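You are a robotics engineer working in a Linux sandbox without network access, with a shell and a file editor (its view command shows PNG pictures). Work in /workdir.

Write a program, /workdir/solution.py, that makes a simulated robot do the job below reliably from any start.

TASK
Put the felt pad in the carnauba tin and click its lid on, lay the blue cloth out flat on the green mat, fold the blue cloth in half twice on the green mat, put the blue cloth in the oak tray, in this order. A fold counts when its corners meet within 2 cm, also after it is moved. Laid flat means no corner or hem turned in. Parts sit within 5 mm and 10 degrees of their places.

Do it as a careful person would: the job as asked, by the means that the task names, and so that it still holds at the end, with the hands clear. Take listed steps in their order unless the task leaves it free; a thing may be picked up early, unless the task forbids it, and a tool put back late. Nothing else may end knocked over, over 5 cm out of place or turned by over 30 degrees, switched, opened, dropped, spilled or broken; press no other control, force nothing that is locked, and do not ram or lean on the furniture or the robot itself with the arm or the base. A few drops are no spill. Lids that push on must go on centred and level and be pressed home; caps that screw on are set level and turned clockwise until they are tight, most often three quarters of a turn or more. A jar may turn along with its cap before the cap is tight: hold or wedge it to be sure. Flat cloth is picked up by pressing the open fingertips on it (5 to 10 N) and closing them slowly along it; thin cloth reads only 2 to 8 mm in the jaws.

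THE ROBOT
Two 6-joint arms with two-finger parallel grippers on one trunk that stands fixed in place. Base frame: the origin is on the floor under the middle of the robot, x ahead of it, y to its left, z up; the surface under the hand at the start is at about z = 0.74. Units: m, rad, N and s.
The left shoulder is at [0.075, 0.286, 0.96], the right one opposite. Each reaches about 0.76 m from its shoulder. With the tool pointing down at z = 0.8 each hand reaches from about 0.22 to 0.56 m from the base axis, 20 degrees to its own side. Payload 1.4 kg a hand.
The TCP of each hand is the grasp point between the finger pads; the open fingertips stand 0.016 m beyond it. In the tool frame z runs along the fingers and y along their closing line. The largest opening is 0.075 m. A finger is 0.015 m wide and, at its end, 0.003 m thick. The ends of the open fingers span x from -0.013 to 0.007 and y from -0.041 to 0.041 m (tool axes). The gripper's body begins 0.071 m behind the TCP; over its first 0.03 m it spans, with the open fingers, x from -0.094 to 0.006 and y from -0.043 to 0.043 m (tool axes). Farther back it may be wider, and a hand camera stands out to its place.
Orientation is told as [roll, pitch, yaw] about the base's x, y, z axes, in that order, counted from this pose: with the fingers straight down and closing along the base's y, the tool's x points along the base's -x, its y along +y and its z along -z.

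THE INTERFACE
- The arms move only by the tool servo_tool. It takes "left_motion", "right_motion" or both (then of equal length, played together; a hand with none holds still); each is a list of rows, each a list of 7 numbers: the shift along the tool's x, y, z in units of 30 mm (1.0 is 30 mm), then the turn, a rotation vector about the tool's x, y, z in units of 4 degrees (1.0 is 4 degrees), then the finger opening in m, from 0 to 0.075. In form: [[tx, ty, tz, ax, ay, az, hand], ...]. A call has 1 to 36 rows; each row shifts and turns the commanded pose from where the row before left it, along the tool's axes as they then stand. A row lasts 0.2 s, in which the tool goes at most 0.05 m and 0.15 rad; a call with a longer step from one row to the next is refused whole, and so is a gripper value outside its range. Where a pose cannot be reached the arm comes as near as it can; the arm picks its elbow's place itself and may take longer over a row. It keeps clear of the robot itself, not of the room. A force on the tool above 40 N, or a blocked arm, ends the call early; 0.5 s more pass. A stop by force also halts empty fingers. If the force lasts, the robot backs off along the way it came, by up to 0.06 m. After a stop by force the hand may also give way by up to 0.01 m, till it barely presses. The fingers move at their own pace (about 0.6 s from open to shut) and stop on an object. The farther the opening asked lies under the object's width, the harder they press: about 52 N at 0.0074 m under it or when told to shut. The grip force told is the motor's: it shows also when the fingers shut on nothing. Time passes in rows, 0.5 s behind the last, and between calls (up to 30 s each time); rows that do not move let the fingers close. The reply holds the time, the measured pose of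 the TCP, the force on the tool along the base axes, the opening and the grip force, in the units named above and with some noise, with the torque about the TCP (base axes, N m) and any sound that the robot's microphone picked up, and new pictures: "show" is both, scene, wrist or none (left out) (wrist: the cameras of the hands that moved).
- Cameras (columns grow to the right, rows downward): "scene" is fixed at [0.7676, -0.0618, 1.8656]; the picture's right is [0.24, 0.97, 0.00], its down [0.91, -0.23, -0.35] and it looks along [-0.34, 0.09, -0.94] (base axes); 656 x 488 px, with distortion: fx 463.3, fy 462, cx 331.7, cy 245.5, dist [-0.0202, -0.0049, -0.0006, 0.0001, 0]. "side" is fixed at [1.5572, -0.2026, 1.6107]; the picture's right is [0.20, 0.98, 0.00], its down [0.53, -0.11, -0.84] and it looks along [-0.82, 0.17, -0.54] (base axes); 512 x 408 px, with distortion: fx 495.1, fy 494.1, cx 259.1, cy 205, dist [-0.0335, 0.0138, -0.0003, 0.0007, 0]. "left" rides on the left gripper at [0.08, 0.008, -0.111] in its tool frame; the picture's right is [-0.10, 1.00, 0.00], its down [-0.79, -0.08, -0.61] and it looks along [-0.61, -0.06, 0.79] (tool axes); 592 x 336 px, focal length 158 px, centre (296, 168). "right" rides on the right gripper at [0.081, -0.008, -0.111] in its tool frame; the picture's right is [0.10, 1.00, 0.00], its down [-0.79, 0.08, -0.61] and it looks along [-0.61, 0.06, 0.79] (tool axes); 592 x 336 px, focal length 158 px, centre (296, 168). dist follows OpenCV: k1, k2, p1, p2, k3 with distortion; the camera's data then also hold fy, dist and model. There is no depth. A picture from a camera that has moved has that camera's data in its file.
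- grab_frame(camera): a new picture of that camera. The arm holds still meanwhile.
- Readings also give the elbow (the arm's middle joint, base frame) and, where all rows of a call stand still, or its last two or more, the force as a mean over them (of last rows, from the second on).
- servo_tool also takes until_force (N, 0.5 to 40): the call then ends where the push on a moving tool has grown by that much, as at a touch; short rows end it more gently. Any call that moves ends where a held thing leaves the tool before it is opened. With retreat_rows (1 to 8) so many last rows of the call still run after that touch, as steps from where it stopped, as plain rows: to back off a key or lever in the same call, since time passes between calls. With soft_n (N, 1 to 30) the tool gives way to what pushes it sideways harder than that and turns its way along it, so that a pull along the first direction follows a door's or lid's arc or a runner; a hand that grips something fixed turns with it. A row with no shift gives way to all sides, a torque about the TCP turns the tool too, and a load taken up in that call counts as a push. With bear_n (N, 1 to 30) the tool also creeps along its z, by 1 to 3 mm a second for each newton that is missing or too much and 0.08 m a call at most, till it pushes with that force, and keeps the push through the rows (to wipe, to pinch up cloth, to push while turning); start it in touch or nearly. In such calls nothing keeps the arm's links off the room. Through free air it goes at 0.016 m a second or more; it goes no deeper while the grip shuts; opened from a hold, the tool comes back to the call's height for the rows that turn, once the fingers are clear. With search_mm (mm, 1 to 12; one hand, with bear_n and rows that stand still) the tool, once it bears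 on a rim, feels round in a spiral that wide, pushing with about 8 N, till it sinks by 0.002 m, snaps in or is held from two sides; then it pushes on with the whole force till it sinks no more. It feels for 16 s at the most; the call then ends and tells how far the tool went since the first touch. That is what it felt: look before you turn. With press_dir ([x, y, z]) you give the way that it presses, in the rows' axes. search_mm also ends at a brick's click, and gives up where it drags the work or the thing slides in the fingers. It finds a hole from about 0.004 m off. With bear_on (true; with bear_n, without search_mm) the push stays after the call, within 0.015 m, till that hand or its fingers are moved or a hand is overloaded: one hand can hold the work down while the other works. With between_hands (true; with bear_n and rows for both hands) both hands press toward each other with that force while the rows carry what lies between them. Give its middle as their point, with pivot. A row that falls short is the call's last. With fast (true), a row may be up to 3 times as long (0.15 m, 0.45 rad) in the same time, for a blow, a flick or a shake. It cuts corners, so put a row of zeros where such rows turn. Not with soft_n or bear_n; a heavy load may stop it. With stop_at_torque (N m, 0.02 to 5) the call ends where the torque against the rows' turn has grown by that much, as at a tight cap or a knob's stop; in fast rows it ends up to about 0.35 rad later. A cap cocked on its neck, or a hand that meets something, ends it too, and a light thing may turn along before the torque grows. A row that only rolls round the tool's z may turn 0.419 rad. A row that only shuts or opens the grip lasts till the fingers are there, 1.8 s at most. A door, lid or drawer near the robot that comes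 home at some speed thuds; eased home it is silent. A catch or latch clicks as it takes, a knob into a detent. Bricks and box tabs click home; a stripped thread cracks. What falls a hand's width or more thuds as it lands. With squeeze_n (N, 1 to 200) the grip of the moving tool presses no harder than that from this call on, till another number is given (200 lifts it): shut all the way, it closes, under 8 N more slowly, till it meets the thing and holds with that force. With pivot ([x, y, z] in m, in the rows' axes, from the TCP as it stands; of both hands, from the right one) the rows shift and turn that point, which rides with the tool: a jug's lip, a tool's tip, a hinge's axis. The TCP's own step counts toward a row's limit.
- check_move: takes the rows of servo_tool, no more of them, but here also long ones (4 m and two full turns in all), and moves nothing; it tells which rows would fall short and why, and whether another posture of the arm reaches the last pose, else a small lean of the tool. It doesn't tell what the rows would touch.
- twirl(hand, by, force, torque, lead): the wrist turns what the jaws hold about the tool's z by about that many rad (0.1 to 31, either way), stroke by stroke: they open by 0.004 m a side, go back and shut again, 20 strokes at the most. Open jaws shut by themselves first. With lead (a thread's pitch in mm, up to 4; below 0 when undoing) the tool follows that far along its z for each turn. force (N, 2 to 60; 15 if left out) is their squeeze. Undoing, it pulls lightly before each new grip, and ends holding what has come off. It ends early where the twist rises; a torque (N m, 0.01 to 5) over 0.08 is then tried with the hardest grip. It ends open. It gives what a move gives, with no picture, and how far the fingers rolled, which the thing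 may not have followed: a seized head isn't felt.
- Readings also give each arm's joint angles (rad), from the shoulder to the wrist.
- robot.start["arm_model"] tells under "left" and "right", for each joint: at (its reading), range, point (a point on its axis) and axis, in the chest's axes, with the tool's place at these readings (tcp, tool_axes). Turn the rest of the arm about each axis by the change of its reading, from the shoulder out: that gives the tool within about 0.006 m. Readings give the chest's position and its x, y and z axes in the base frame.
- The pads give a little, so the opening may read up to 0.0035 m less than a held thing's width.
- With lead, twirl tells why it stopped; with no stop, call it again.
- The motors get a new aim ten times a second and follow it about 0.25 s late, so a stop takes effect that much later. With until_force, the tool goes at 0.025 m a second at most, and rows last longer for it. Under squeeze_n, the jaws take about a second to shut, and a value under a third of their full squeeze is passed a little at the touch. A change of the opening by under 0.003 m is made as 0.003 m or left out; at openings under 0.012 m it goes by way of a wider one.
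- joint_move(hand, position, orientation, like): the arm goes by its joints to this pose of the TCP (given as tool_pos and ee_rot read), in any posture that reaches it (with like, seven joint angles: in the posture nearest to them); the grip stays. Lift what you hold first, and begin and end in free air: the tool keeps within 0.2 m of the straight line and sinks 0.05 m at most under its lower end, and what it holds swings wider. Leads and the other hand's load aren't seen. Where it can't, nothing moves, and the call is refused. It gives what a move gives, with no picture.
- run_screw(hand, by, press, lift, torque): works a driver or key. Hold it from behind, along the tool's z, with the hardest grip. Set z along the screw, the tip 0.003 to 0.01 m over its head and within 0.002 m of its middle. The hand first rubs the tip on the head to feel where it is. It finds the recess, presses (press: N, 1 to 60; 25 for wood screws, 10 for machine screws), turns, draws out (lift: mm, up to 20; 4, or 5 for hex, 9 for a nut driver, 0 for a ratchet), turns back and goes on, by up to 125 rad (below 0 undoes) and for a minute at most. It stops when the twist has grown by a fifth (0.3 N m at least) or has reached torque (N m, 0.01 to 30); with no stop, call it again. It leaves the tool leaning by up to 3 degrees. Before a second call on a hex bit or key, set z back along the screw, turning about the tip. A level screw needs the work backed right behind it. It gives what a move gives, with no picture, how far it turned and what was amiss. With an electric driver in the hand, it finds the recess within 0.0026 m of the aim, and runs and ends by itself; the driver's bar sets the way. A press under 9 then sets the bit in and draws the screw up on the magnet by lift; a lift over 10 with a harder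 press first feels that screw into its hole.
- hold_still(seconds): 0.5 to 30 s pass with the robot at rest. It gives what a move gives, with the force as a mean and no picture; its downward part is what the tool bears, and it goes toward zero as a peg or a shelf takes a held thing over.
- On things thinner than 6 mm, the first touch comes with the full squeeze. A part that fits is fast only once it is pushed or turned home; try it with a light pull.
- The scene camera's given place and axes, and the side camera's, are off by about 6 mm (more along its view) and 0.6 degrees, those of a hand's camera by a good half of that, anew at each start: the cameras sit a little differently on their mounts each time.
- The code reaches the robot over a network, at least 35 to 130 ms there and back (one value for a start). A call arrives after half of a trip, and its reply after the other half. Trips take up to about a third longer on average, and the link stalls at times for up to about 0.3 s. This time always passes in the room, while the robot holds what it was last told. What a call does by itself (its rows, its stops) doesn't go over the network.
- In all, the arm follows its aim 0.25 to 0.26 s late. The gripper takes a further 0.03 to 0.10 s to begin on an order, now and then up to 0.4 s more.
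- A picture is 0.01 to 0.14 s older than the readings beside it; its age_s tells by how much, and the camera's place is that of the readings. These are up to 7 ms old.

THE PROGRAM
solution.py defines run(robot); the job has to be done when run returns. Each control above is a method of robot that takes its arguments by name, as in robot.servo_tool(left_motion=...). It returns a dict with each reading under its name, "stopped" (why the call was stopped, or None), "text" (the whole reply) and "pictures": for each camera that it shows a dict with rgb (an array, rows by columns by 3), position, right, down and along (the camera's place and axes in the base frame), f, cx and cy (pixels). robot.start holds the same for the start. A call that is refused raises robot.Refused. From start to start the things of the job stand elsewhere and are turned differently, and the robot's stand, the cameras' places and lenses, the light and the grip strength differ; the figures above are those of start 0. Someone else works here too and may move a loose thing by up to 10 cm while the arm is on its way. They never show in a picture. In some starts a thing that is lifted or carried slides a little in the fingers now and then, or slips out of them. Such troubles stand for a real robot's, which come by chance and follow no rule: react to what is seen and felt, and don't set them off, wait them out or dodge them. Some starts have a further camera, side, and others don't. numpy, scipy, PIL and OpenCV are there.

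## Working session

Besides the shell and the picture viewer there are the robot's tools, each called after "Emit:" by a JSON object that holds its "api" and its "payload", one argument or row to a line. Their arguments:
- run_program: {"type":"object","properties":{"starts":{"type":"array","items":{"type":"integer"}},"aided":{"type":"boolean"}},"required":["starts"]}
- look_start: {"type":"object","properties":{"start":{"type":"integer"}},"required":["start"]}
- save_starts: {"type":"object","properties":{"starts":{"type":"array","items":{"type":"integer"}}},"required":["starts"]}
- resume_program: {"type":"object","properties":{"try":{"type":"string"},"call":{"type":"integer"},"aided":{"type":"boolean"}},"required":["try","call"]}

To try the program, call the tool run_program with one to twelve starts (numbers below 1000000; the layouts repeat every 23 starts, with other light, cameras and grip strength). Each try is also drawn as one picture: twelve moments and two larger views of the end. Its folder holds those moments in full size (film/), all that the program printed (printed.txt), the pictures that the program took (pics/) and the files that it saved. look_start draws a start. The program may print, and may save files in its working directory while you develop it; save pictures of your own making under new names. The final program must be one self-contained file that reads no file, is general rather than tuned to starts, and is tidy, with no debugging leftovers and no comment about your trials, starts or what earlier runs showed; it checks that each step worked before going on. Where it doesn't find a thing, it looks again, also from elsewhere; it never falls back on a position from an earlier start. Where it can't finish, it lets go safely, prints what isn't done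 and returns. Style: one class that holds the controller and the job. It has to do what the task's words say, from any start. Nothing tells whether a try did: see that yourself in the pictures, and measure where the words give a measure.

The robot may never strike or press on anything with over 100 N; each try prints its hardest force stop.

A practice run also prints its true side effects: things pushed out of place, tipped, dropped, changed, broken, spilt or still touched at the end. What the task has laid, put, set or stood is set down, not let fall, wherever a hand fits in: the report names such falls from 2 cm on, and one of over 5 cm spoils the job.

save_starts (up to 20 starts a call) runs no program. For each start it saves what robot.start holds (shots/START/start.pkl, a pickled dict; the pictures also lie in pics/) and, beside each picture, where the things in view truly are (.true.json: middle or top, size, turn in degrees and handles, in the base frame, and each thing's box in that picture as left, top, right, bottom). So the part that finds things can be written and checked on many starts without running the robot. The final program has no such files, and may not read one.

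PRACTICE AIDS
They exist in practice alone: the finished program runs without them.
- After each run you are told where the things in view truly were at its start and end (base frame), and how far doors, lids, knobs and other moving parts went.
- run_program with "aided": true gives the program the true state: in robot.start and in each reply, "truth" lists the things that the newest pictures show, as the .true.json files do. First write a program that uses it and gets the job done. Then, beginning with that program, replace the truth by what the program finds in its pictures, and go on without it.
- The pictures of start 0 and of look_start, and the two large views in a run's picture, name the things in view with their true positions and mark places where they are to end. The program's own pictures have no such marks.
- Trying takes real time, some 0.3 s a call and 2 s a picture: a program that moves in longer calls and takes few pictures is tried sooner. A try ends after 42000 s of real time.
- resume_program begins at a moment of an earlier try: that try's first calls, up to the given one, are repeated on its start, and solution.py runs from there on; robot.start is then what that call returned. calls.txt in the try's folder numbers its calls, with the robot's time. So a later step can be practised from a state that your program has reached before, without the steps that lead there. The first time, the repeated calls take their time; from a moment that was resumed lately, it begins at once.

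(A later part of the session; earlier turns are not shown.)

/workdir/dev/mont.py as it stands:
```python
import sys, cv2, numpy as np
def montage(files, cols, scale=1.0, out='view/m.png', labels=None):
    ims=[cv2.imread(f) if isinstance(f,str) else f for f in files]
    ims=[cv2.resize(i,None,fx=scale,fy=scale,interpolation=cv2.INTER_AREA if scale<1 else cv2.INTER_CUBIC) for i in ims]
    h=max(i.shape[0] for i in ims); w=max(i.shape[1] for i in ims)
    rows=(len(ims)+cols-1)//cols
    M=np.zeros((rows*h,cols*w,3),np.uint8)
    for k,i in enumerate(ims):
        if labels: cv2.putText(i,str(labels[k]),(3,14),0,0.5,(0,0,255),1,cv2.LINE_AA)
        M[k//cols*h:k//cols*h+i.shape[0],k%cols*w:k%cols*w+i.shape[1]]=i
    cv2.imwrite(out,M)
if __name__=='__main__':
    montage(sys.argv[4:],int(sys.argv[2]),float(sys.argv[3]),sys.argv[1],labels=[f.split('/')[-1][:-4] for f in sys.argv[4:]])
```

View /workdir/view/m.png

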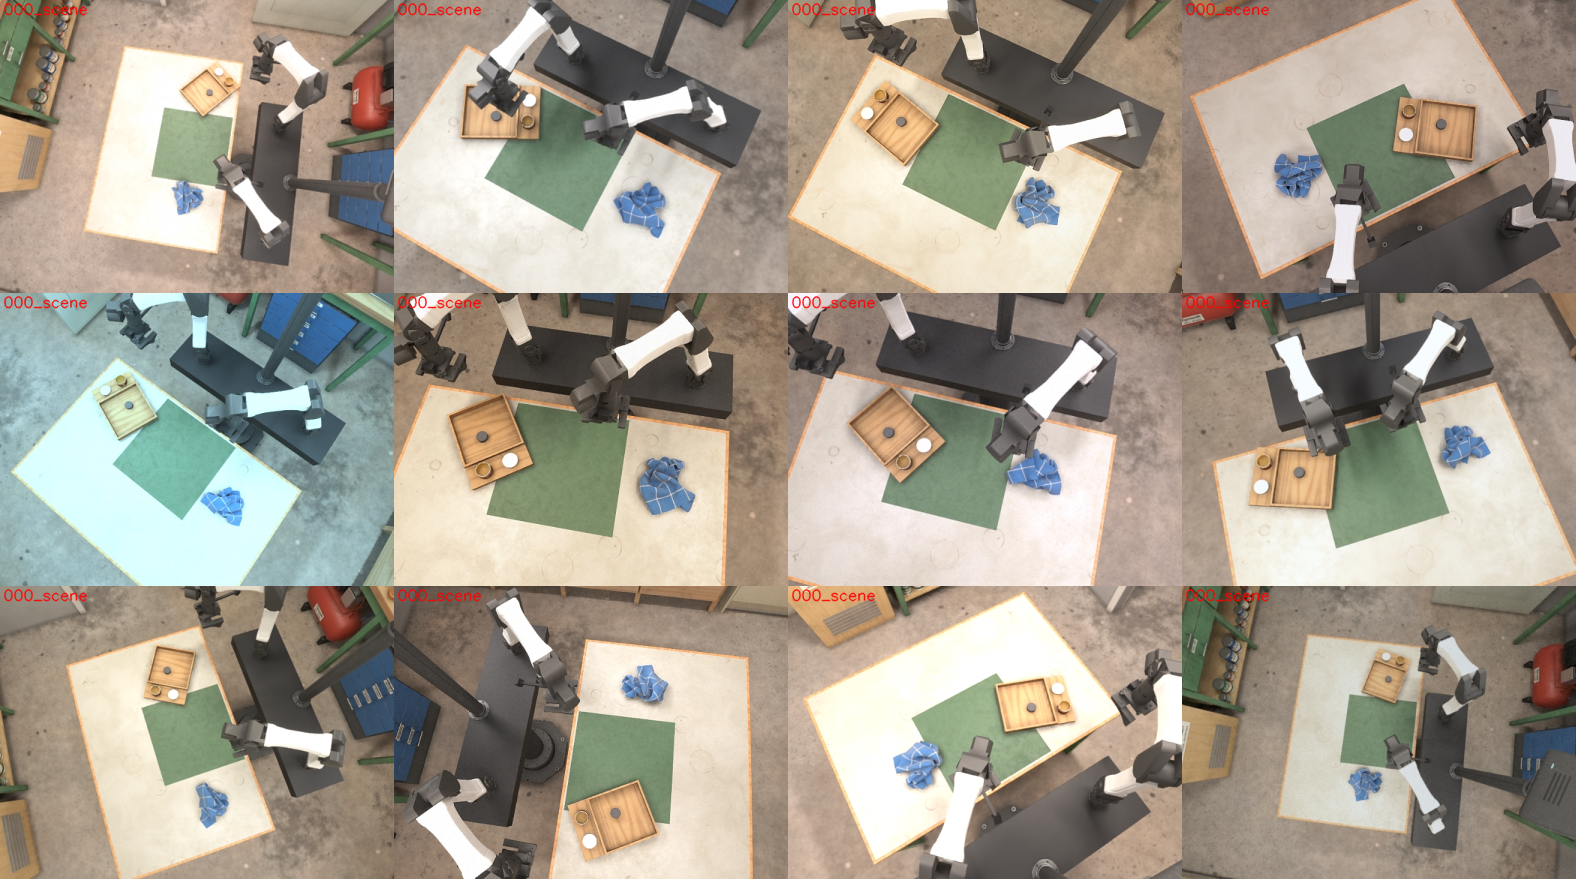

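```bash
cd /workdir; cat > dev/lib.py <<'E'
import pickle, json, numpy as np, cv2, os, sys
sys.path.insert(0,'/workdir/dev'); sys.path.insert(0,'/workdir')
from mont import montage
def load(s): return pickle.load(open(f'/workdir/shots/{s}/start.pkl','rb'))
def truth(s):
    out={}
    for c in ('scene','side','left','right'):
        f=f'/workdir/shots/{s}/pics/000_{c}.true.json'
        if os.path.exists(f):
            for t in json.load(open(f))['things']:
                out[t['name']+(' floor' if t['name']=='oak tray' and 'top' in t else '')]=t
    return out
def loadpic(png):
    d=json.load(open(png[:-4]+'.json')); d['rgb']=cv2.imread(png)[:,:,::-1].copy(); return d
def project(p,P):
    P=np.asarray(P,float); R=np.array([p['right'],p['down'],p['along']])
    c=(P-np.array(p['position']))@R.T
    x=c[...,0]/c[...,2]; y=c[...,1]/c[...,2]
    if p.get('dist') is not None:
        k1,k2,p1,p2,k3=p['dist']; r=x*x+y*y; g=1+k1*r+k2*r*r+k3*r**3
        x,y=x*g+2*p1*x*y+p2*(r+2*x*x), y*g+p1*(r+2*y*y)+2*p2*x*y
    return np.stack([p['cx']+p['f']*x,p['cy']+p.get('fy',p['f'])*y],-1)
def ortho(p,cx,cy,hx,hy,res=0.001,z=0.74):
    # rows: +x downward, cols: +y to the right
    xs=cx+np.arange(-hx,hx,res); ys=cy+np.arange(-hy,hy,res)
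    X,Y=np.meshgrid(xs,ys,indexing='ij')
    uv=project(p,np.stack([X,Y,np.full_like(X,z)],-1)).astype(np.float32)
    return cv2.remap(np.asarray(p['rgb'])[:,:,::-1],uv[...,0],uv[...,1],cv2.INTER_CUBIC)
E
cat > dev/a.py <<'E'
from lib import *
ims=[];ims2=[]
for s in range(23):
    d=load(s);t=truth(s)
    c=t['blue cloth']['centre']
    im=ortho(d['pictures']['scene'],c[0],c[1],.14,.14,0.001,0.75)
    for k,q in enumerate(t['blue cloth']['own_corners']):
        cv2.circle(im,(int((q[1]-c[1]+.14)*1000),int((q[0]-c[0]+.14)*1000)),4,(0,0,255),1)
    ims.append(im)
    c=t['oak tray']['centre']
    ims2.append(ortho(d['pictures']['scene'],.5,-.1,.32,.65,0.003,0.75))
montage(ims,6,1,'view/m.png',labels=list(range(23)))
montage(ims2,4,1,'view/m2.png',labels=list(range(23)))
E
python3 dev/a.py; python3 -c "import mujoco; print(mujoco.__version__)"
```

```text
3.10.0
```

View /workdir/view/m.png

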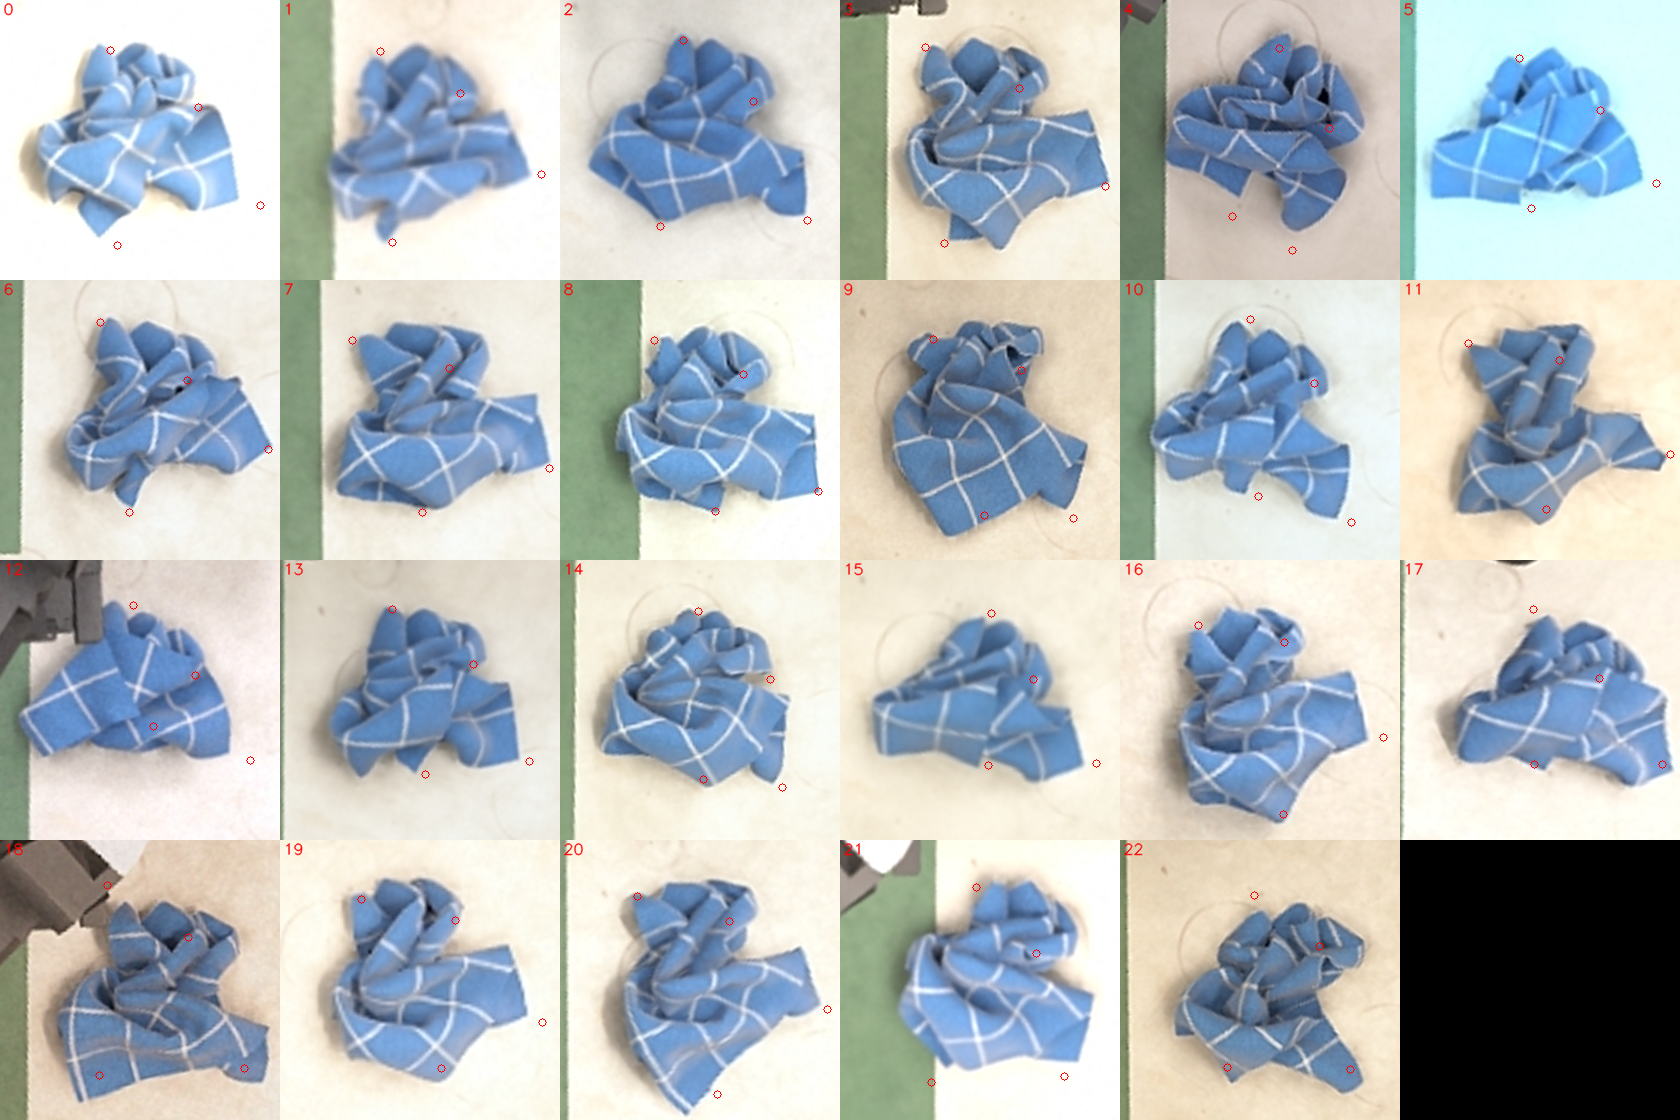

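View /workdir/view/m2.png

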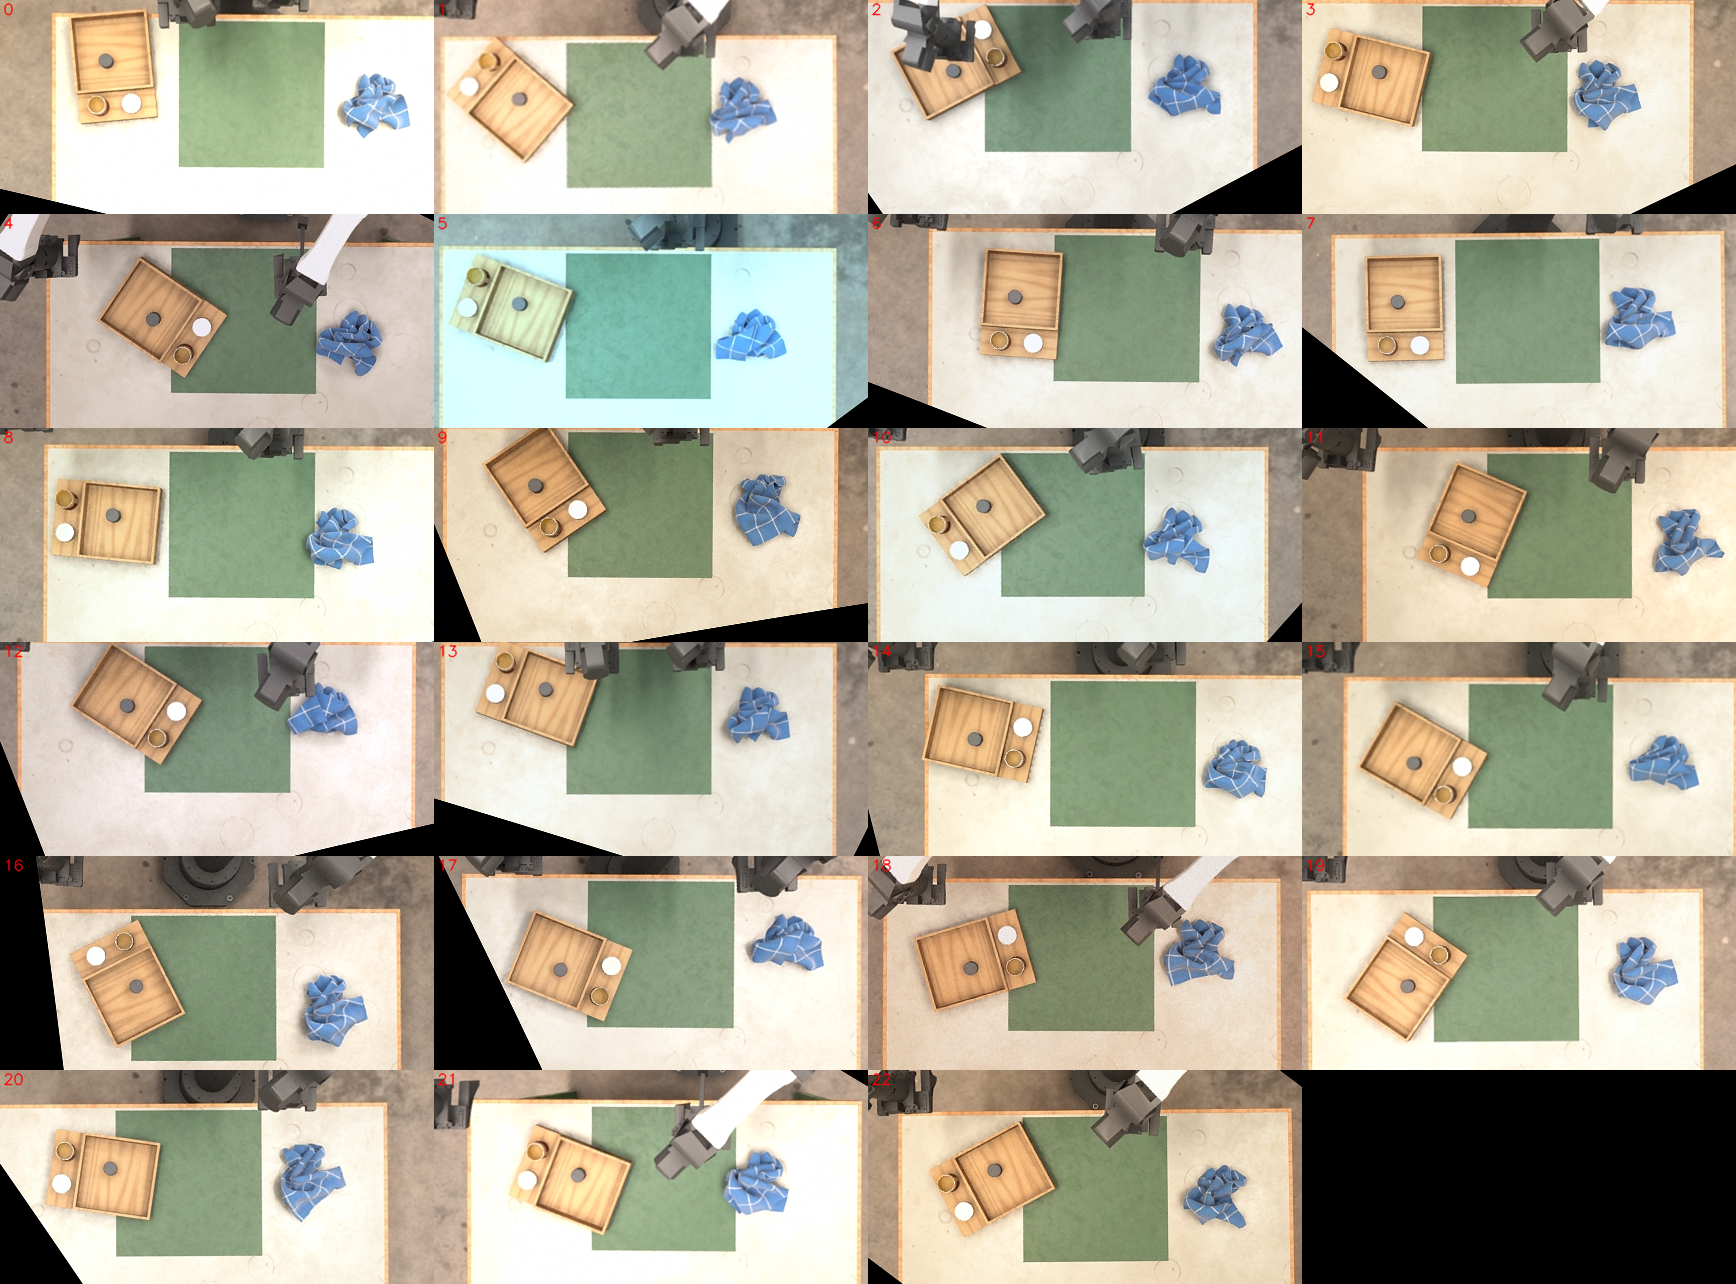

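```bash
cd /workdir; cat > solution.py <<'E'
import numpy as np, time, os
from scipy.spatial.transform import Rotation as Rot
D=np.diag([-1.,1,-1])
def rot(rpy): return Rot.from_euler('xyz',rpy).as_matrix()@D
def run(robot):
    print(os.getcwd(), os.listdir('.'), os.path.exists('/workdir/dev/lib.py'))
    r=robot.start
    T={t['name']:t for t in r['truth']} if isinstance(r['truth'],list) else r['truth']
    print(r['truth'])
    cmd={h:(np.array(r[h+'_tool_pos']),rot(r[h+'_ee_rot'])) for h in('left','right')}
    def move(h,p,rpy,g=0.075,**kw):
        p0,R0=cmd[h]; R1=rot(rpy); p=np.array(p)
        rv=Rot.from_matrix(R0.T@R1).as_rotvec()
        n=int(max(1,np.ceil(np.linalg.norm(p-p0)/0.04),np.ceil(np.linalg.norm(rv)/0.14)))
        rows=[];R=R0
        for i in range(n):
            rows.append([*(R.T@(p-p0)/n/0.03),*(np.degrees(rv)/n/4),g]); R=R@Rot.from_rotvec(rv/n).as_matrix()
        t=time.time()
        r=robot.servo_tool(**{h+'_motion':[[float(x) for x in q] for q in rows]},**kw)
        cmd[h]=(p,R1)
        print(h,p,rpy,'n',n,'real %.1f'%(time.time()-t),'t',r['time_s'],r[h+'_tool_pos'],r[h+'_ee_rot'],r[h+'_wrist_force'],r[h+'_gripper_width'],r['stopped'])
        return r
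    r=move('right',[.38,-.41,.92],[0,0,0],show='both'); print(r['text']); print(list(r))
    r=move('right',[.38,-.41,.92],[0,0,0])
    r=move('right',[.38,-.41,.92],[0,0,0])
    r=move('right',[.38,-.41,.82],[0,0,0],show='wrist')
    r=move('right',[.383,-.41,.82],[0,0,0])
    r=move('right',[.386,-.41,.82],[0,0,0])
    r=move('right',[.389,-.41,.82],[0,0,0])
    r=move('right',[.386,-.41,.82],[0,0,0])
    r=move('right',[.383,-.41,.82],[0,0,0])
    r=move('right',[.380,-.41,.82],[0,0,0])
    r=move('right',[.380,-.407,.82],[0,0,0])
    r=move('right',[.380,-.404,.82],[0,0,0])
    r=move('right',[.380,-.401,.82],[0,0,0])
    r=move('right',[.380,-.404,.82],[0,0,0])
    r=move('right',[.380,-.407,.82],[0,0,0])
    r=move('right',[.380,-.41,.82],[0,0,0])
    r=move('right',[.515,-.429,.84],[0,0,0],show='wrist')
    r=move('right',[.506,-.334,.82],[0,0,0],show='wrist')
    r=move('right',[.506,-.334,.82],[0,0,0],g=0.04,show='wrist')
    r=move('right',[.506,-.334,.82],[0,0,0],g=0.0,show='both')
    r=move('left',[.5,.38,.9],[0,0,0],show='both')
    t=time.time(); r=robot.grab_frame(camera='side'); print(time.time()-t,list(r),r['text'])
    t=time.time(); r=robot.check_move(left_motion=[[-5,0,0,0,0,0,0.07],[-5,0,0,0,0,0,0.07]]); print(time.time()-t,r)
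    t=time.time(); r=robot.hold_still(seconds=5); print(time.time()-t,r['text'])
E
```

```text
(no output)
```

Emit:
{"api": "run_program", "payload": {
  "starts": [0],
  "aided": true
}}

```text
start 0: the program ran to its end; ended at 28 s after 24 calls; force stops 0; side effects: none; picture: runs/003_start0/film.png
truly, at the start (base frame, m): felt pad middle [0.379, -0.412, 0.757], turned 95.0 degrees; carnauba tin lid middle [0.506, -0.334, 0.765], turned 5.0 degrees; blue cloth middle [0.497, 0.381, 0.759], its own corners [[0.464, 0.439, 0.741], [0.408, 0.352, 0.753], [0.602, 0.358, 0.741], [0.563, 0.501, 0.741]], 25% lying open; green mat top [0.47, 0.02, 0.74], turned -90.0 degrees; oak tray top [0.355, -0.394, 0.748], turned 95.0 degrees; oak tray middle [0.397, -0.39, 0.756], turned 95.0 degrees; carnauba wax tin middle [0.515, -0.429, 0.769], turned 95.0 degrees
truly, at the end (base frame, m): felt pad middle [0.379, -0.412, 0.757], turned 95.0 degrees; carnauba tin lid middle [0.496, -0.306, 0.765], turned 7.0 degrees; blue cloth middle [0.497, 0.381, 0.759], its own corners [[0.464, 0.439, 0.741], [0.408, 0.352, 0.753], [0.602, 0.358, 0.741], [0.563, 0.501, 0.741]], 25% lying open; green mat top [0.47, 0.02, 0.74], turned -90.0 degrees; carnauba wax tin middle [0.515, -0.429, 0.769], turned 95.0 degrees; oak tray middle [0.397, -0.39, 0.756], turned 95.0 degrees
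] n 1 real 1.3 t 19.4 [0.5031, -0.3339, 0.8171] [0.0, 0.005, 0.004] [0.9, 0.0, -0.4] 0.0 None
left [0.5  0.38 0.9 ] [0, 0, 0] n 11 real 2.4 t 22.3 [0.4997, 0.3801, 0.9011] [0.005, -0.002, -0.002] [-5.3, -0.2, -1.8] 0.075 None
0.4175570011138916 ['stopped', 'text', 'taken', 'truth', 'pictures'] taken
0.14105010032653809 {'stopped': None, 'text': 'left hand would fall short: row 1, 2 (row 1: joint 4 at its end (1 is at the shoulder); short by 0.141 m and 0.0 rad; no clear posture reaches the last pose from here)', 'left hand would fall short': 'row 1, 2 (row 1: joint 4 at its end (1 is at the shoulder); short by 0.141 m and 0.0 rad; no clear posture reaches the last pose from here)', 'truth': [{'name': 'felt pad', 'centre': [0.379, -0.412, 0.757], 'size': [0.041, 0.041, 0.019], 'yaw': 95.0, 'tilt': 0, 'foot_top_z': [0.748, 0.767]}, {'name': 'carnauba tin lid', 'centre': [0.496, -0.306, 0.765], 'size': [0.057, 0.056, 0.013], 'yaw': 7.0, 'tilt': 0, 'foot_top_z': [0.758, 0.771]}, {'name': 'blue cloth', 'centre': [0.497, 0.381, 0.759], 'corners': [[0.491, 0.296, 0.75], [0.602, 0.358, 0.741], [0.563, 0.501, 0.741], [0.417, 0.422, 0.747]], 'top_z': 0.804, 'own_corners': [[0.464, 0.439, 0.741], [0.408, 0.352, 0.753], [0.602, 0.358, 0.741], [0.563, 0.501, 0.741]], 'lies_open': 0.25}, {'name': 'green mat', 'top': [0.47, 0.02, 0.74], 'size': [0.44, 0.44], 'yaw': -90.0}, {'name': 'carnauba wax tin', 'centre': [0.515, -0.429, 0.769], 'size': [0.052, 0.052, 0.042], 'yaw': 95.0, 'tilt': 0, 'foot_top_z': [0.748, 0.79]}, {'name': 'oak tray', 'centre': [0.397, -0.39, 0.756], 'size': [0.228, 0.312, 0.032], 'yaw': 95.0, 'tilt': 0, 'foot_top_z': [0.74, 0.772]}], 'pictures': {}}
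3.201097011566162 time_s: 28.1
left_tool_pos: [0.5002, 0.3804, 0.9014]
left_ee_rot: [0.005, -0.003, -0.002]
left_wrist_force: [-2.1, -0.3, 0.2]
left_mean force: [-2.05, -0.41, -0.44]
left_ft_torque: [0.01, 0.01, 0.02]
left_gripper_width: 0.075
left_grasp_force: 0.1
left_joint angles: [-0.162, 0.984, 0.0, 0.686, 1.468, 1.574, -0.164]
left_elbow: [0.2973, 0.339, 1.1061]
right_tool_pos: [0.5031, -0.3339, 0.8171]
right_ee_rot: [0.0, 0.005, 0.004]
right_wrist_force: [0.8, -0.2, 0.0]
right_mean force: [1.04, -0.05, -0.09]
right_ft_torque: [0.03, 0.04, 0.0]
right_gripper_width: 0.0
right_grasp_force: 41.1
right_joint angles: [-0.068, 0.997, 0.0, 0.998, 1.152, 1.571, -0.073]
right_elbow: [0.3011, -0.317, 1.103]
chest position: [-0.0001, -0.0, 0.96]
chest axes: [[1.0, 0.0, 0.0], [0.0, 1.0, 0.0], [0.0, 0.0, 1.0]]
```

```bash
cd /workdir; ls runs/003_start0 runs/003_start0/*/ | head -70; cut -c1-220 runs/003_start0/printed.txt | head -50; head -5 runs/003_start0/calls.txt | cut -c1-200
```

```text
runs/003_start0:
calls.txt
film
film.png
pics
printed.txt
solution.py

runs/003_start0/film/:
00_0s.png
01_2s.png
02_2s.png
03_7s.png
04_13s.png
05_18s.png
06_18s.png
07_19s.png
08_22s.png
09_28s.png
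10_28s.png
11_28s.png

runs/003_start0/pics/:
000_left.json
000_left.png
000_right.json
000_right.png
000_scene.json
000_scene.png
000_side.json
000_side.png
001_right.json
001_right.png
001_scene.json
001_scene.png
004_right.json
004_right.png
019_right.json
019_right.png
020_right.json
020_right.png
021_right.json
021_right.png
023_right.json
023_right.png
023_scene.json
023_scene.png
024_left.json
024_left.png
024_scene.json
024_scene.png
025_side.json
025_side.png
/workdir/runs/003_start0 ['.link', 'solution.py', 'printed.txt', 'pics'] True
[{'name': 'felt pad', 'centre': [0.379, -0.412, 0.757], 'size': [0.041, 0.041, 0.019], 'yaw': 95.0, 'tilt': 0, 'foot_top_z': [0.748, 0.767]}, {'name': 'carnauba tin lid', 'centre': [0.506, -0.334, 0.765], 'size': [0.057,
right [ 0.38 -0.41  0.92] [0, 0, 0] n 8 real 2.1 t 2.2 [0.3774, -0.4082, 0.922] [-0.007, 0.005, 0.0] [-2.2, 0.7, -1.1] 0.075 None
time_s: 2.2
left_tool_pos: [0.265, 0.0643, 0.9736]
left_ee_rot: [-0.005, 0.0, -0.004]
left_wrist_force: [-0.2, -0.3, -0.8]
left_ft_torque: [-0.01, -0.03, -0.04]
left_gripper_width: 0.075
left_grasp_force: 0.0
left_joint angles: [0.756, 0.269, 0.0, 1.545, 1.325, 1.567, 0.754]
left_elbow: [0.1251, 0.2381, 1.215]
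right_tool_pos: [0.3774, -0.4082, 0.922]
right_ee_rot: [-0.007, 0.005, 0.0]
right_wrist_force: [-2.2, 0.7, -1.1]
right_ft_torque: [-0.03, -0.01, -0.05]
right_gripper_width: 0.075
right_grasp_force: 0.0
right_joint angles: [-0.288, 0.424, 0.0, 1.539, 1.182, 1.578, -0.288]
right_elbow: [0.1832, -0.336, 1.2011]
right joints allow a turn about the tool's z of: [2.443, -1.745]
chest position: [-0.0001, -0.0, 0.96]
chest axes: [[1.0, 0.0, 0.0], [0.0, 1.0, 0.0], [0.0, 0.0, 1.0]]
['stopped', 'text', 'time_s', 'left_tool_pos', 'left_ee_rot', 'left_wrist_force', 'left_ft_torque', 'left_gripper_width', 'left_grasp_force', 'left_joint angles', 'left_elbow', 'right_tool_pos', 'right_ee_rot', 'right_wr
right [ 0.38 -0.41  0.92] [0, 0, 0] n 1 real 0.5 t 3.0 [0.3777, -0.4081, 0.922] [-0.005, 0.004, 0.0] [-1.1, 0.6, 0.3] 0.075 None
right [ 0.38 -0.41  0.92] [0, 0, 0] n 1 real 0.5 t 3.8 [0.3777, -0.4081, 0.922] [-0.005, 0.004, 0.0] [-1.4, 0.5, -0.2] 0.075 None
right [ 0.38 -0.41  0.82] [0, 0, 0] n 3 real 1.0 t 5.0 [0.381, -0.4097, 0.8242] [-0.007, -0.003, 0.002] [-0.6, 0.0, 0.8] 0.075 None
right [ 0.383 -0.41   0.82 ] [0, 0, 0] n 1 real 0.5 t 5.8 [0.3809, -0.4102, 0.8211] [-0.005, 0.005, 0.0] [-2.4, 0.3, 0.0] 0.075 None
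right [ 0.386 -0.41   0.82 ] [0, 0, 0] n 1 real 0.5 t 6.7 [0.3846, -0.4102, 0.8213] [-0.005, 0.001, 0.002] [-1.6, 0.2, -0.2] 0.075 None
right [ 0.389 -0.41   0.82 ] [0, 0, 0] n 1 real 0.5 t 7.5 [0.3885, -0.411, 0.8216] [-0.005, 0.0, 0.003] [-2.1, 1.1, 0.1] 0.075 None
right [ 0.386 -0.41   0.82 ] [0, 0, 0] n 1 real 0.7 t 8.2 [0.3867, -0.4111, 0.8205] [-0.005, 0.003, 0.002] [1.1, -1.3, 0.0] 0.075 None
right [ 0.383 -0.41   0.82 ] [0, 0, 0] n 1 real 0.5 t 9.1 [0.3831, -0.4102, 0.8182] [-0.004, 0.011, 0.002] [1.9, 0.2, -0.6] 0.075 None
right [ 0.38 -0.41  0.82] [0, 0, 0] n 1 real 0.5 t 9.8 [0.3796, -0.41, 0.8189] [-0.004, 0.011, 0.002] [0.9, -0.3, -0.8] 0.075 None
right [ 0.38  -0.407  0.82 ] [0, 0, 0] n 1 real 0.5 t 10.7 [0.3795, -0.408, 0.8186] [-0.004, 0.011, 0.002] [0.9, 0.7, 0.2] 0.075 None
right [ 0.38  -0.404  0.82 ] [0, 0, 0] n 1 real 0.5 t 11.4 [0.3795, -0.4051, 0.8185] [-0.004, 0.009, 0.002] [0.7, 0.5, -1.0] 0.075 None
right [ 0.38  -0.401  0.82 ] [0, 0, 0] n 1 real 0.5 t 12.2 [0.3796, -0.4028, 0.8184] [-0.002, 0.009, 0.004] [1.6, -0.1, 0.4] 0.075 None
right [ 0.38  -0.404  0.82 ] [0, 0, 0] n 1 real 0.5 t 13.1 [0.379, -0.4042, 0.8185] [-0.002, 0.011, 0.0] [-0.1, -0.1, 0.8] 0.075 None
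right [ 0.38  -0.407  0.82 ] [0, 0, 0] n 1 real 0.7 t 13.8 [0.3791, -0.4066, 0.819] [-0.004, 0.009, 0.002] [-1.2, 0.0, -0.4] 0.075 None
right [ 0.38 -0.41  0.82] [0, 0, 0] n 1 real 0.5 t 14.7 [0.3789, -0.4093, 0.8192] [-0.003, 0.007, 0.0] [-0.3, 0.6, 0.5] 0.075 None
right [ 0.515 -0.429  0.84 ] [0, 0, 0] n 4 real 1.1 t 16.0 [0.5151, -0.4296, 0.8425] [-0.007, -0.012, 0.002] [-3.8, 0.8, -0.4] 0.075 None
right [ 0.506 -0.334  0.82 ] [0, 0, 0] n 3 real 1.2 t 17.2 [0.5028, -0.3355, 0.817] [0.0, 0.012, 0.004] [3.0, -0.2, -1.3] 0.075 None
right [ 0.506 -0.334  0.82 ] [0, 0, 0] n 1 real 0.9 t 18.2 [0.5032, -0.3341, 0.8171] [0.0, 0.005, 0.004] [1.4, -0.1, -0.3] 0.04 None
right [ 0.506 -0.334  0.82 ] [0, 0, 0] n 1 real 1.3 t 19.4 [0.5031, -0.3339, 0.8171] [0.0, 0.005, 0.004] [0.9, 0.0, -0.4] 0.0 None
left [0.5  0.38 0.9 ] [0, 0, 0] n 11 real 2.4 t 22.3 [0.4997, 0.3801, 0.9011] [0.005, -0.002, -0.002] [-5.3, -0.2, -1.8] 0.075 None
0.4175570011138916 ['stopped', 'text', 'taken', 'truth', 'pictures'] taken
0.14105010032653809 {'stopped': None, 'text': 'left hand would fall short: row 1, 2 (row 1: joint 4 at its end (1 is at the shoulder); short by 0.141 m and 0.0 rad; no clear posture reaches the last pose from here)', 'le
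3.201097011566162 time_s: 28.1
left_tool_pos: [0.5002, 0.3804, 0.9014]
left_ee_rot: [0.005, -0.003, -0.002]
left_wrist_force: [-2.1, -0.3, 0.2]
1 2.2 s servo_tool
2 3.0 s servo_tool
3 3.8 s servo_tool
4 5.0 s servo_tool
5 5.8 s servo_tool
```

```bash
cd /workdir; P=runs/003_start0/pics; python3 dev/mont.py view/m.png 2 1.4 $P/001_right.png $P/004_right.png $P/019_right.png $P/020_right.png $P/023_right.png $P/024_left.png
```

```text
(no output)
```

View /workdir/view/m.png

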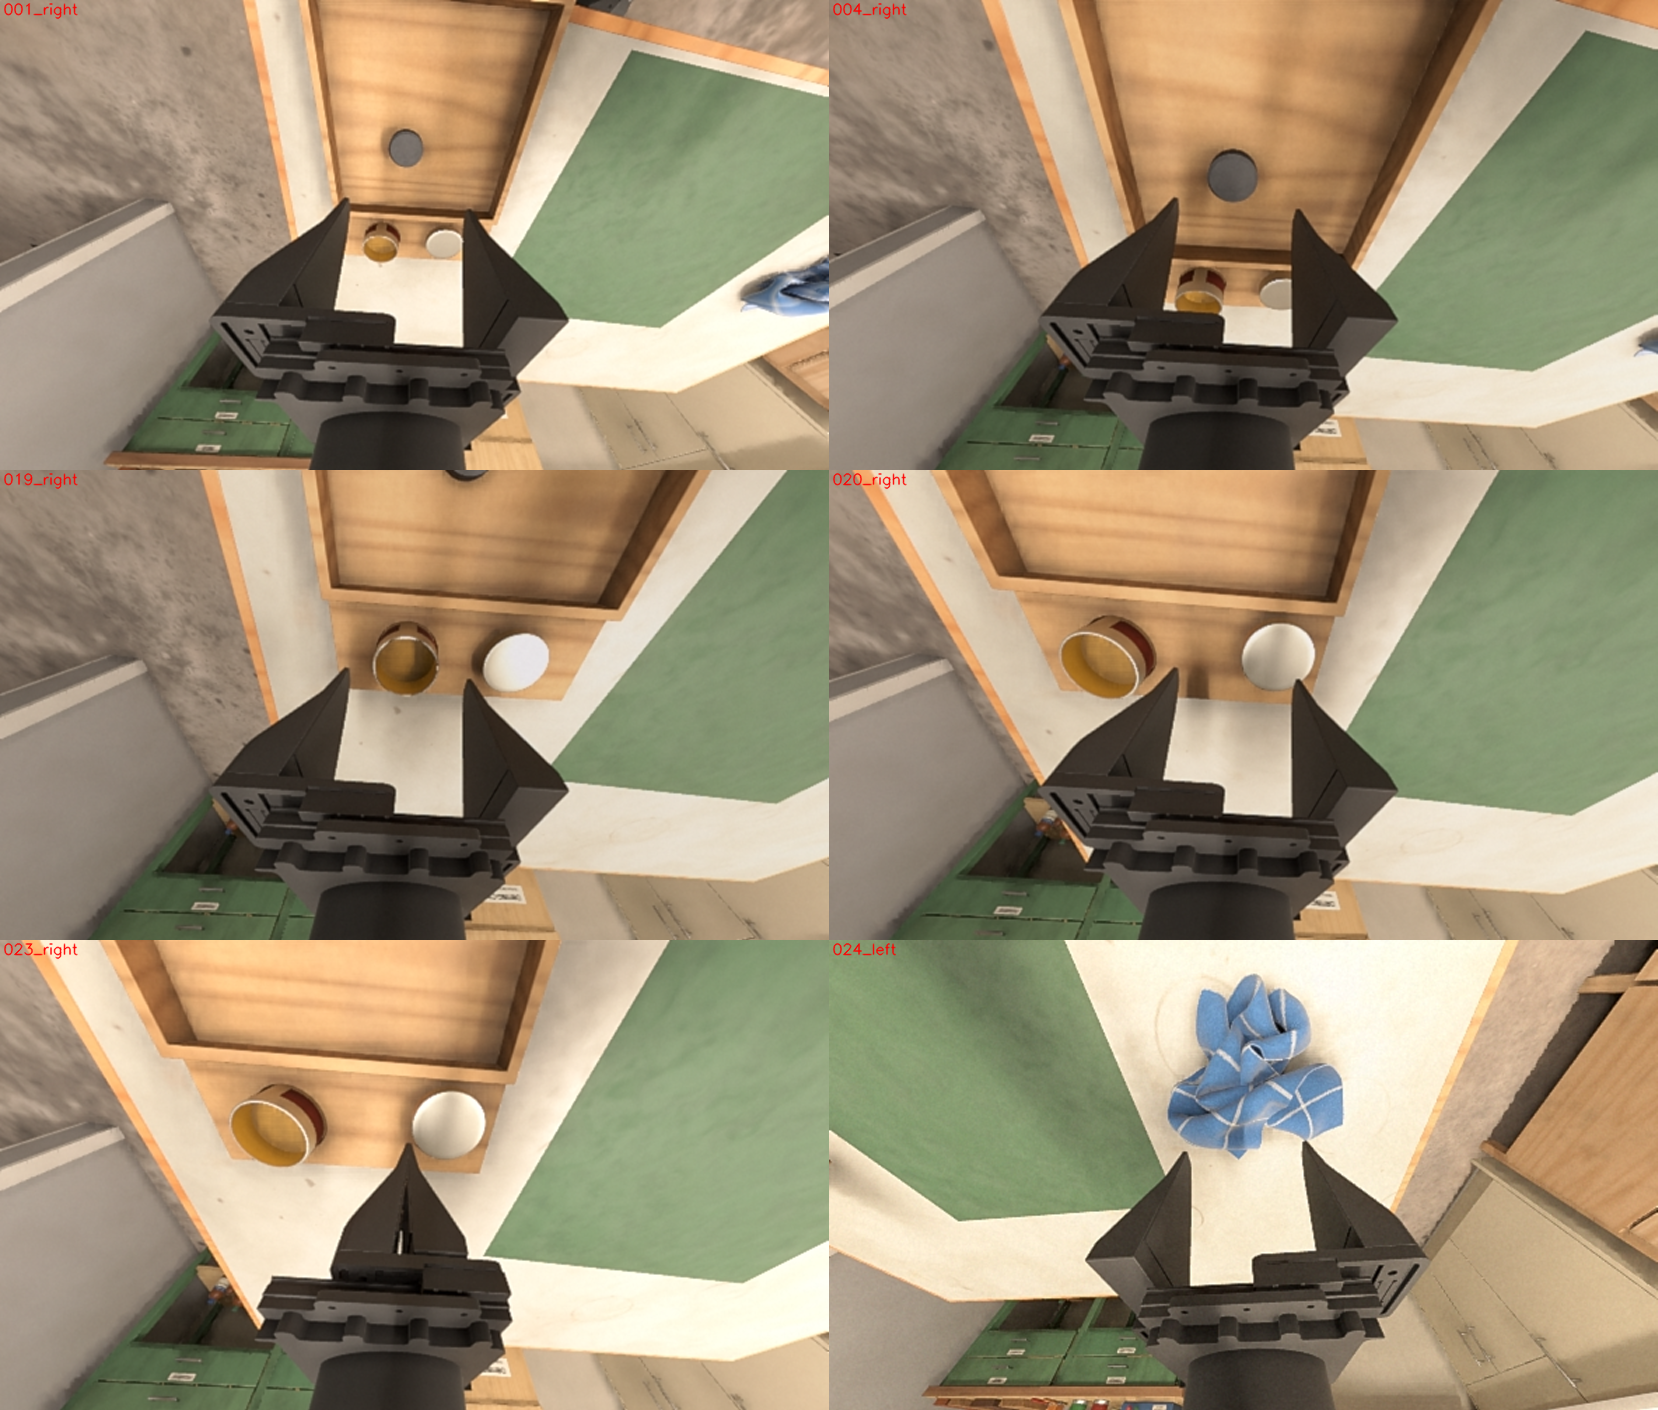

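```bash
cd /workdir; cat > dev/kin.py <<'E'
import numpy as np
from scipy.spatial.transform import Rotation as Rot
DOWN=np.diag([-1.,1,-1])
SIDE={'left':1,'right':-1}
def turn(axis,a): return Rot.from_euler(axis,a).as_matrix()
UP,FORE,WR,BEND=0.264,0.2522,0.074,0.2405
HAND=np.array([0.0441,0,0.1664])
LO=np.array([-2.583,-1.536,0.30,-1.536,0.035,-2.059]);HI=np.array([3.019,2.059,3.054,1.536,3.107,2.059])
def fk(h,q):
    s=SIDE[h]; A=turn('z',-s*q[0]); f=q[1]+q[2]-BEND; phi=np.pi-q[1]-q[2]-q[3]
    w=np.array([0.02+UP*np.sin(q[1])+FORE*np.sin(f)+WR*np.sin(phi),0,UP*np.cos(q[1])+FORE*np.cos(f)-WR*np.cos(phi)])
    R=A@turn('y',-phi)@turn('x',s*(q[4]-np.pi/2))@turn('z',s*q[5])@DOWN
    return np.array([0.06,0.3*s,0.96])+A@w+R@HAND,R
def ik(h,p,R):
    s=SIDE[h]; w=p-R@HAND-[0.06,0.3*s,0.96]; a=np.arctan2(w[1],w[0])
    y,x,z=Rot.from_matrix(turn('z',-a)@R@DOWN).as_euler('YXZ'); phi=-y
    r=np.hypot(w[0],w[1])-0.02-WR*np.sin(phi); v=w[2]+WR*np.cos(phi); d=np.hypot(r,v)
    c=(d*d-UP*UP-FORE*FORE)/(2*UP*FORE); e=np.arccos(np.clip(c,-1,1))
    q2=np.arctan2(r,v)-np.arctan2(FORE*np.sin(e),UP+FORE*np.cos(e)); q3=e+BEND
    return np.array([-s*a,q2,q3,np.pi-phi-q2-q3,np.pi/2+s*x,s*z])
if __name__=='__main__':
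    from lib import *
    for s in (0,1,2,3,14):
        d=load(s)
        for h in SIDE:
            m=d['arm_model'][h]; q=np.delete(m['at'],2); p,R=fk(h,q)
            print(np.round(p-m['tcp']-[0,0,.96],4),np.abs(R.T-m['tool_axes']).max().round(4),np.abs(ik(h,p,R)-q).max())
E
python3 dev/kin.py
cat > dev/ex.py <<'E'
import numpy as np, time, pickle, cv2
from kin import *
np.set_printoptions(precision=4,suppress=True,linewidth=200)
TIP=np.array([0,0,0.016])
def ori(h,p,yaw=None,lean=0.,roll=None):
    """fingers lean outward by lean deg; closing line is y turned by yaw deg"""
    a=np.arctan2(p[1]-0.3*SIDE[h],p[0]-0.06)
    y=a+np.radians(roll) if roll is not None else np.radians(yaw)
    return turn('z',a)@turn('y',-np.radians(lean))@turn('z',y-a)@DOWN
def yl(yaw,lean,roll=0): return turn('z',np.radians(yaw))@turn('y',-np.radians(lean))@turn('z',np.radians(roll))@DOWN
class X:
    def __init__(s,robot):
        s.robot=robot; s.r=robot.start; s.aim={h:s.pose(h) for h in SIDE}; s.grip={h:(s.r[h+'_gripper_width'] if s.r[h+'_grasp_force']<3 else 0.) for h in SIDE}; s.n=0; s.log=[]
    def pose(s,h): return np.array(s.r[h+'_tool_pos']),Rot.from_euler('xyz',s.r[h+'_ee_rot']).as_matrix()@DOWN
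    def tip(s,h): p,R=s.pose(h); return p+R@TIP
    def atip(s,h): p,R=s.aim[h]; return p+R@TIP
    def thing(s,n):
        for t in s.r['truth']:
            if t['name']==n: return t
    def corners(s): return np.array(s.thing('blue cloth')['own_corners'])
    def path(s,ways,speed=0.15,wait=0,**kw):
        """ways: {hand:[(tip,R or None,grip or None),...]}"""
        P={h:[] for h in ways}; cur={h:(s.atip(h),s.aim[h][1],s.grip[h]) for h in ways}
        w=0.42 if kw.get('fast') else 0.13
        for k in range(len(next(iter(ways.values())))):
            nx={}
            for h in ways:
                p,R,g=(tuple(ways[h][k])+(None,None))[:3]
                nx[h]=(cur[h][0] if p is None else np.array(p,float),cur[h][1] if R is None else R,cur[h][2] if g is None else g)
            rv={h:Rot.from_matrix(cur[h][1].T@nx[h][1]).as_rotvec() for h in ways}
            sp=speed[k] if isinstance(speed,list) else speed
            n=int(np.ceil(max(max(np.linalg.norm(nx[h][0]-cur[h][0])/sp/0.2,np.linalg.norm(rv[h])/w,kw.get('rows',1)) for h in ways)-1e-6))
            for h in ways:
                for t in np.arange(1,n+1)/n:
                    R=cur[h][1]@Rot.from_rotvec(rv[h]*t).as_matrix()
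                    P[h].append((cur[h][0]*(1-t)+t*nx[h][0]-R@TIP,R,cur[h][2]*(1-t)+t*nx[h][2]))
            cur=nx
        kw.pop('rows',0)
        for h in ways: P[h]+=[P[h][-1]]*wait
        N=len(next(iter(P.values())))
        for a in range(0,N,36):
            args={}
            for h in ways:
                rows=[]
                for p,R,g in P[h][a:a+36]:
                    p0,R0=s.aim[h]
                    rows.append([*map(float,R0.T@(p-p0)/0.03),*map(float,np.degrees(Rot.from_matrix(R0.T@R).as_rotvec())/4),float(np.clip(g,0,.075))])
                    s.aim[h]=(p,R); s.grip[h]=g
                args[h+'_motion']=rows
            t=time.time(); t0=s.r['time_s']; s.r=s.robot.servo_tool(**args,**kw); s.n+=1
            print('#%d t=%.1f (%.1f real %.1f)'%(s.n,s.r['time_s'],s.r['time_s']-t0,time.time()-t),*[f"{h[0]} {s.tip(h)} e{np.round((s.tip(h)-s.atip(h))*1000)} F{s.r[h+'_wrist_force']} w{s.r[h+'_gripper_width']} g{s.r[h+'_grasp_force']}" for h in ways],s.r['stopped'] or '',[(k,v) for k,v in s.r.items() if 'sound' in k or 'heard' in k] or '',flush=True)
            if s.r['stopped'] or 'bear_n' in kw:
                for h in ways: s.aim[h]=(s.pose(h)[0],s.aim[h][1])
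                if s.r['stopped']: break
        return s.r
    def go(s,h,p=None,R=None,g=None,**kw): return s.path({h:[(p,R,g)]},**kw)
    def by(s,h,d,**kw): return s.go(h,s.atip(h)+d,**kw)
    def snap(s,name,*cams):
        out={}
        for c in cams:
            r=s.robot.grab_frame(camera=c); s.n+=1; p=r['pictures'][c]; out[c]=p
            if 'truth' in r: s.r['truth']=r['truth']
            cv2.imwrite(f'x_{len(s.log):02d}_{name}_{c}.png',np.asarray(p['rgb'])[:,:,::-1])
        s.log.append((name,out,{k:v for k,v in s.r.items() if k!='pictures'}))
        t=s.thing('blue cloth') if 'truth' in s.r else None
        if t: print('   ',name,t['own_corners'],t.get('lies_open'),t['top_z'])
    def save(s): pickle.dump(s.log,open('log.pkl','wb'))
E
cat > solution.py <<'E'
import sys; sys.path.insert(0,'/workdir/dev')
from ex import *
def run(robot):
    x=X(robot); h='left'
    c=x.corners()[3]+[-0.02,-0.018,0]
    R=ori(h,c,roll=0,lean=25)
    x.go(h,[c[0],c[1],0.82],R,0.04); x.snap('above','left','scene','side')
    c=x.corners()[3]+[-0.02,-0.018,0]
    x.go(h,[c[0],c[1],0.765]); x.snap('low','left')
    x.go(h,[c[0],c[1],0.72],until_force=6); x.snap('touch','left'); print(x.r['text'])
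    x.go(h,g=0,rows=8,wait=2); x.snap('shut','left')
    x.go(h,[c[0],c[1],0.80]); x.snap('lift','left','side')
    x.go(h,[.5,.35,1.0],yl(0,45)); x.snap('lift2','left','side','scene')
    x.go(h,[.5,.1,1.22],yl(-25,80)); x.snap('lift3','left','side','scene','right')
    x.go(h,wait=10); x.snap('lift4','side')
    x.path({h:[([.5,.05,1.1],yl(-25,65)),([.5,.2,.9],yl(-15,45)),([.5,.4,.78],yl(0,25)),([.5,.42,.75],yl(0,25))]}); x.snap('laid','left','side','scene')
    x.go(h,g=0.04); x.go(h,[.3,.42,.95],yl(0,0)); x.snap('done','left','side','scene')
    x.save()
E
```

```text
[-0.0001  0.     -0.    ] 0.0001 8.881784197001252e-16
[-0.0001 -0.     -0.    ] 0.0001 8.881784197001252e-16
[-0.0001  0.0001 -0.0001] 0.0001 2.220446049250313e-16
[-0.0002  0.     -0.    ] 0.0001 2.220446049250313e-16
[-0.0001 -0.      0.    ] 0.0001 2.220446049250313e-16
[-0.0001  0.0001 -0.0001] 0.0001 1.1102230246251565e-16
[-0.0001  0.     -0.    ] 0.0001 2.220446049250313e-16
[-0.0002  0.     -0.0001] 0.0001 4.440892098500626e-16
[-0.0001  0.     -0.    ] 0.0001 2.220446049250313e-16
[-0.0001  0.0001 -0.    ] 0.0001 3.0531133177191805e-16
```

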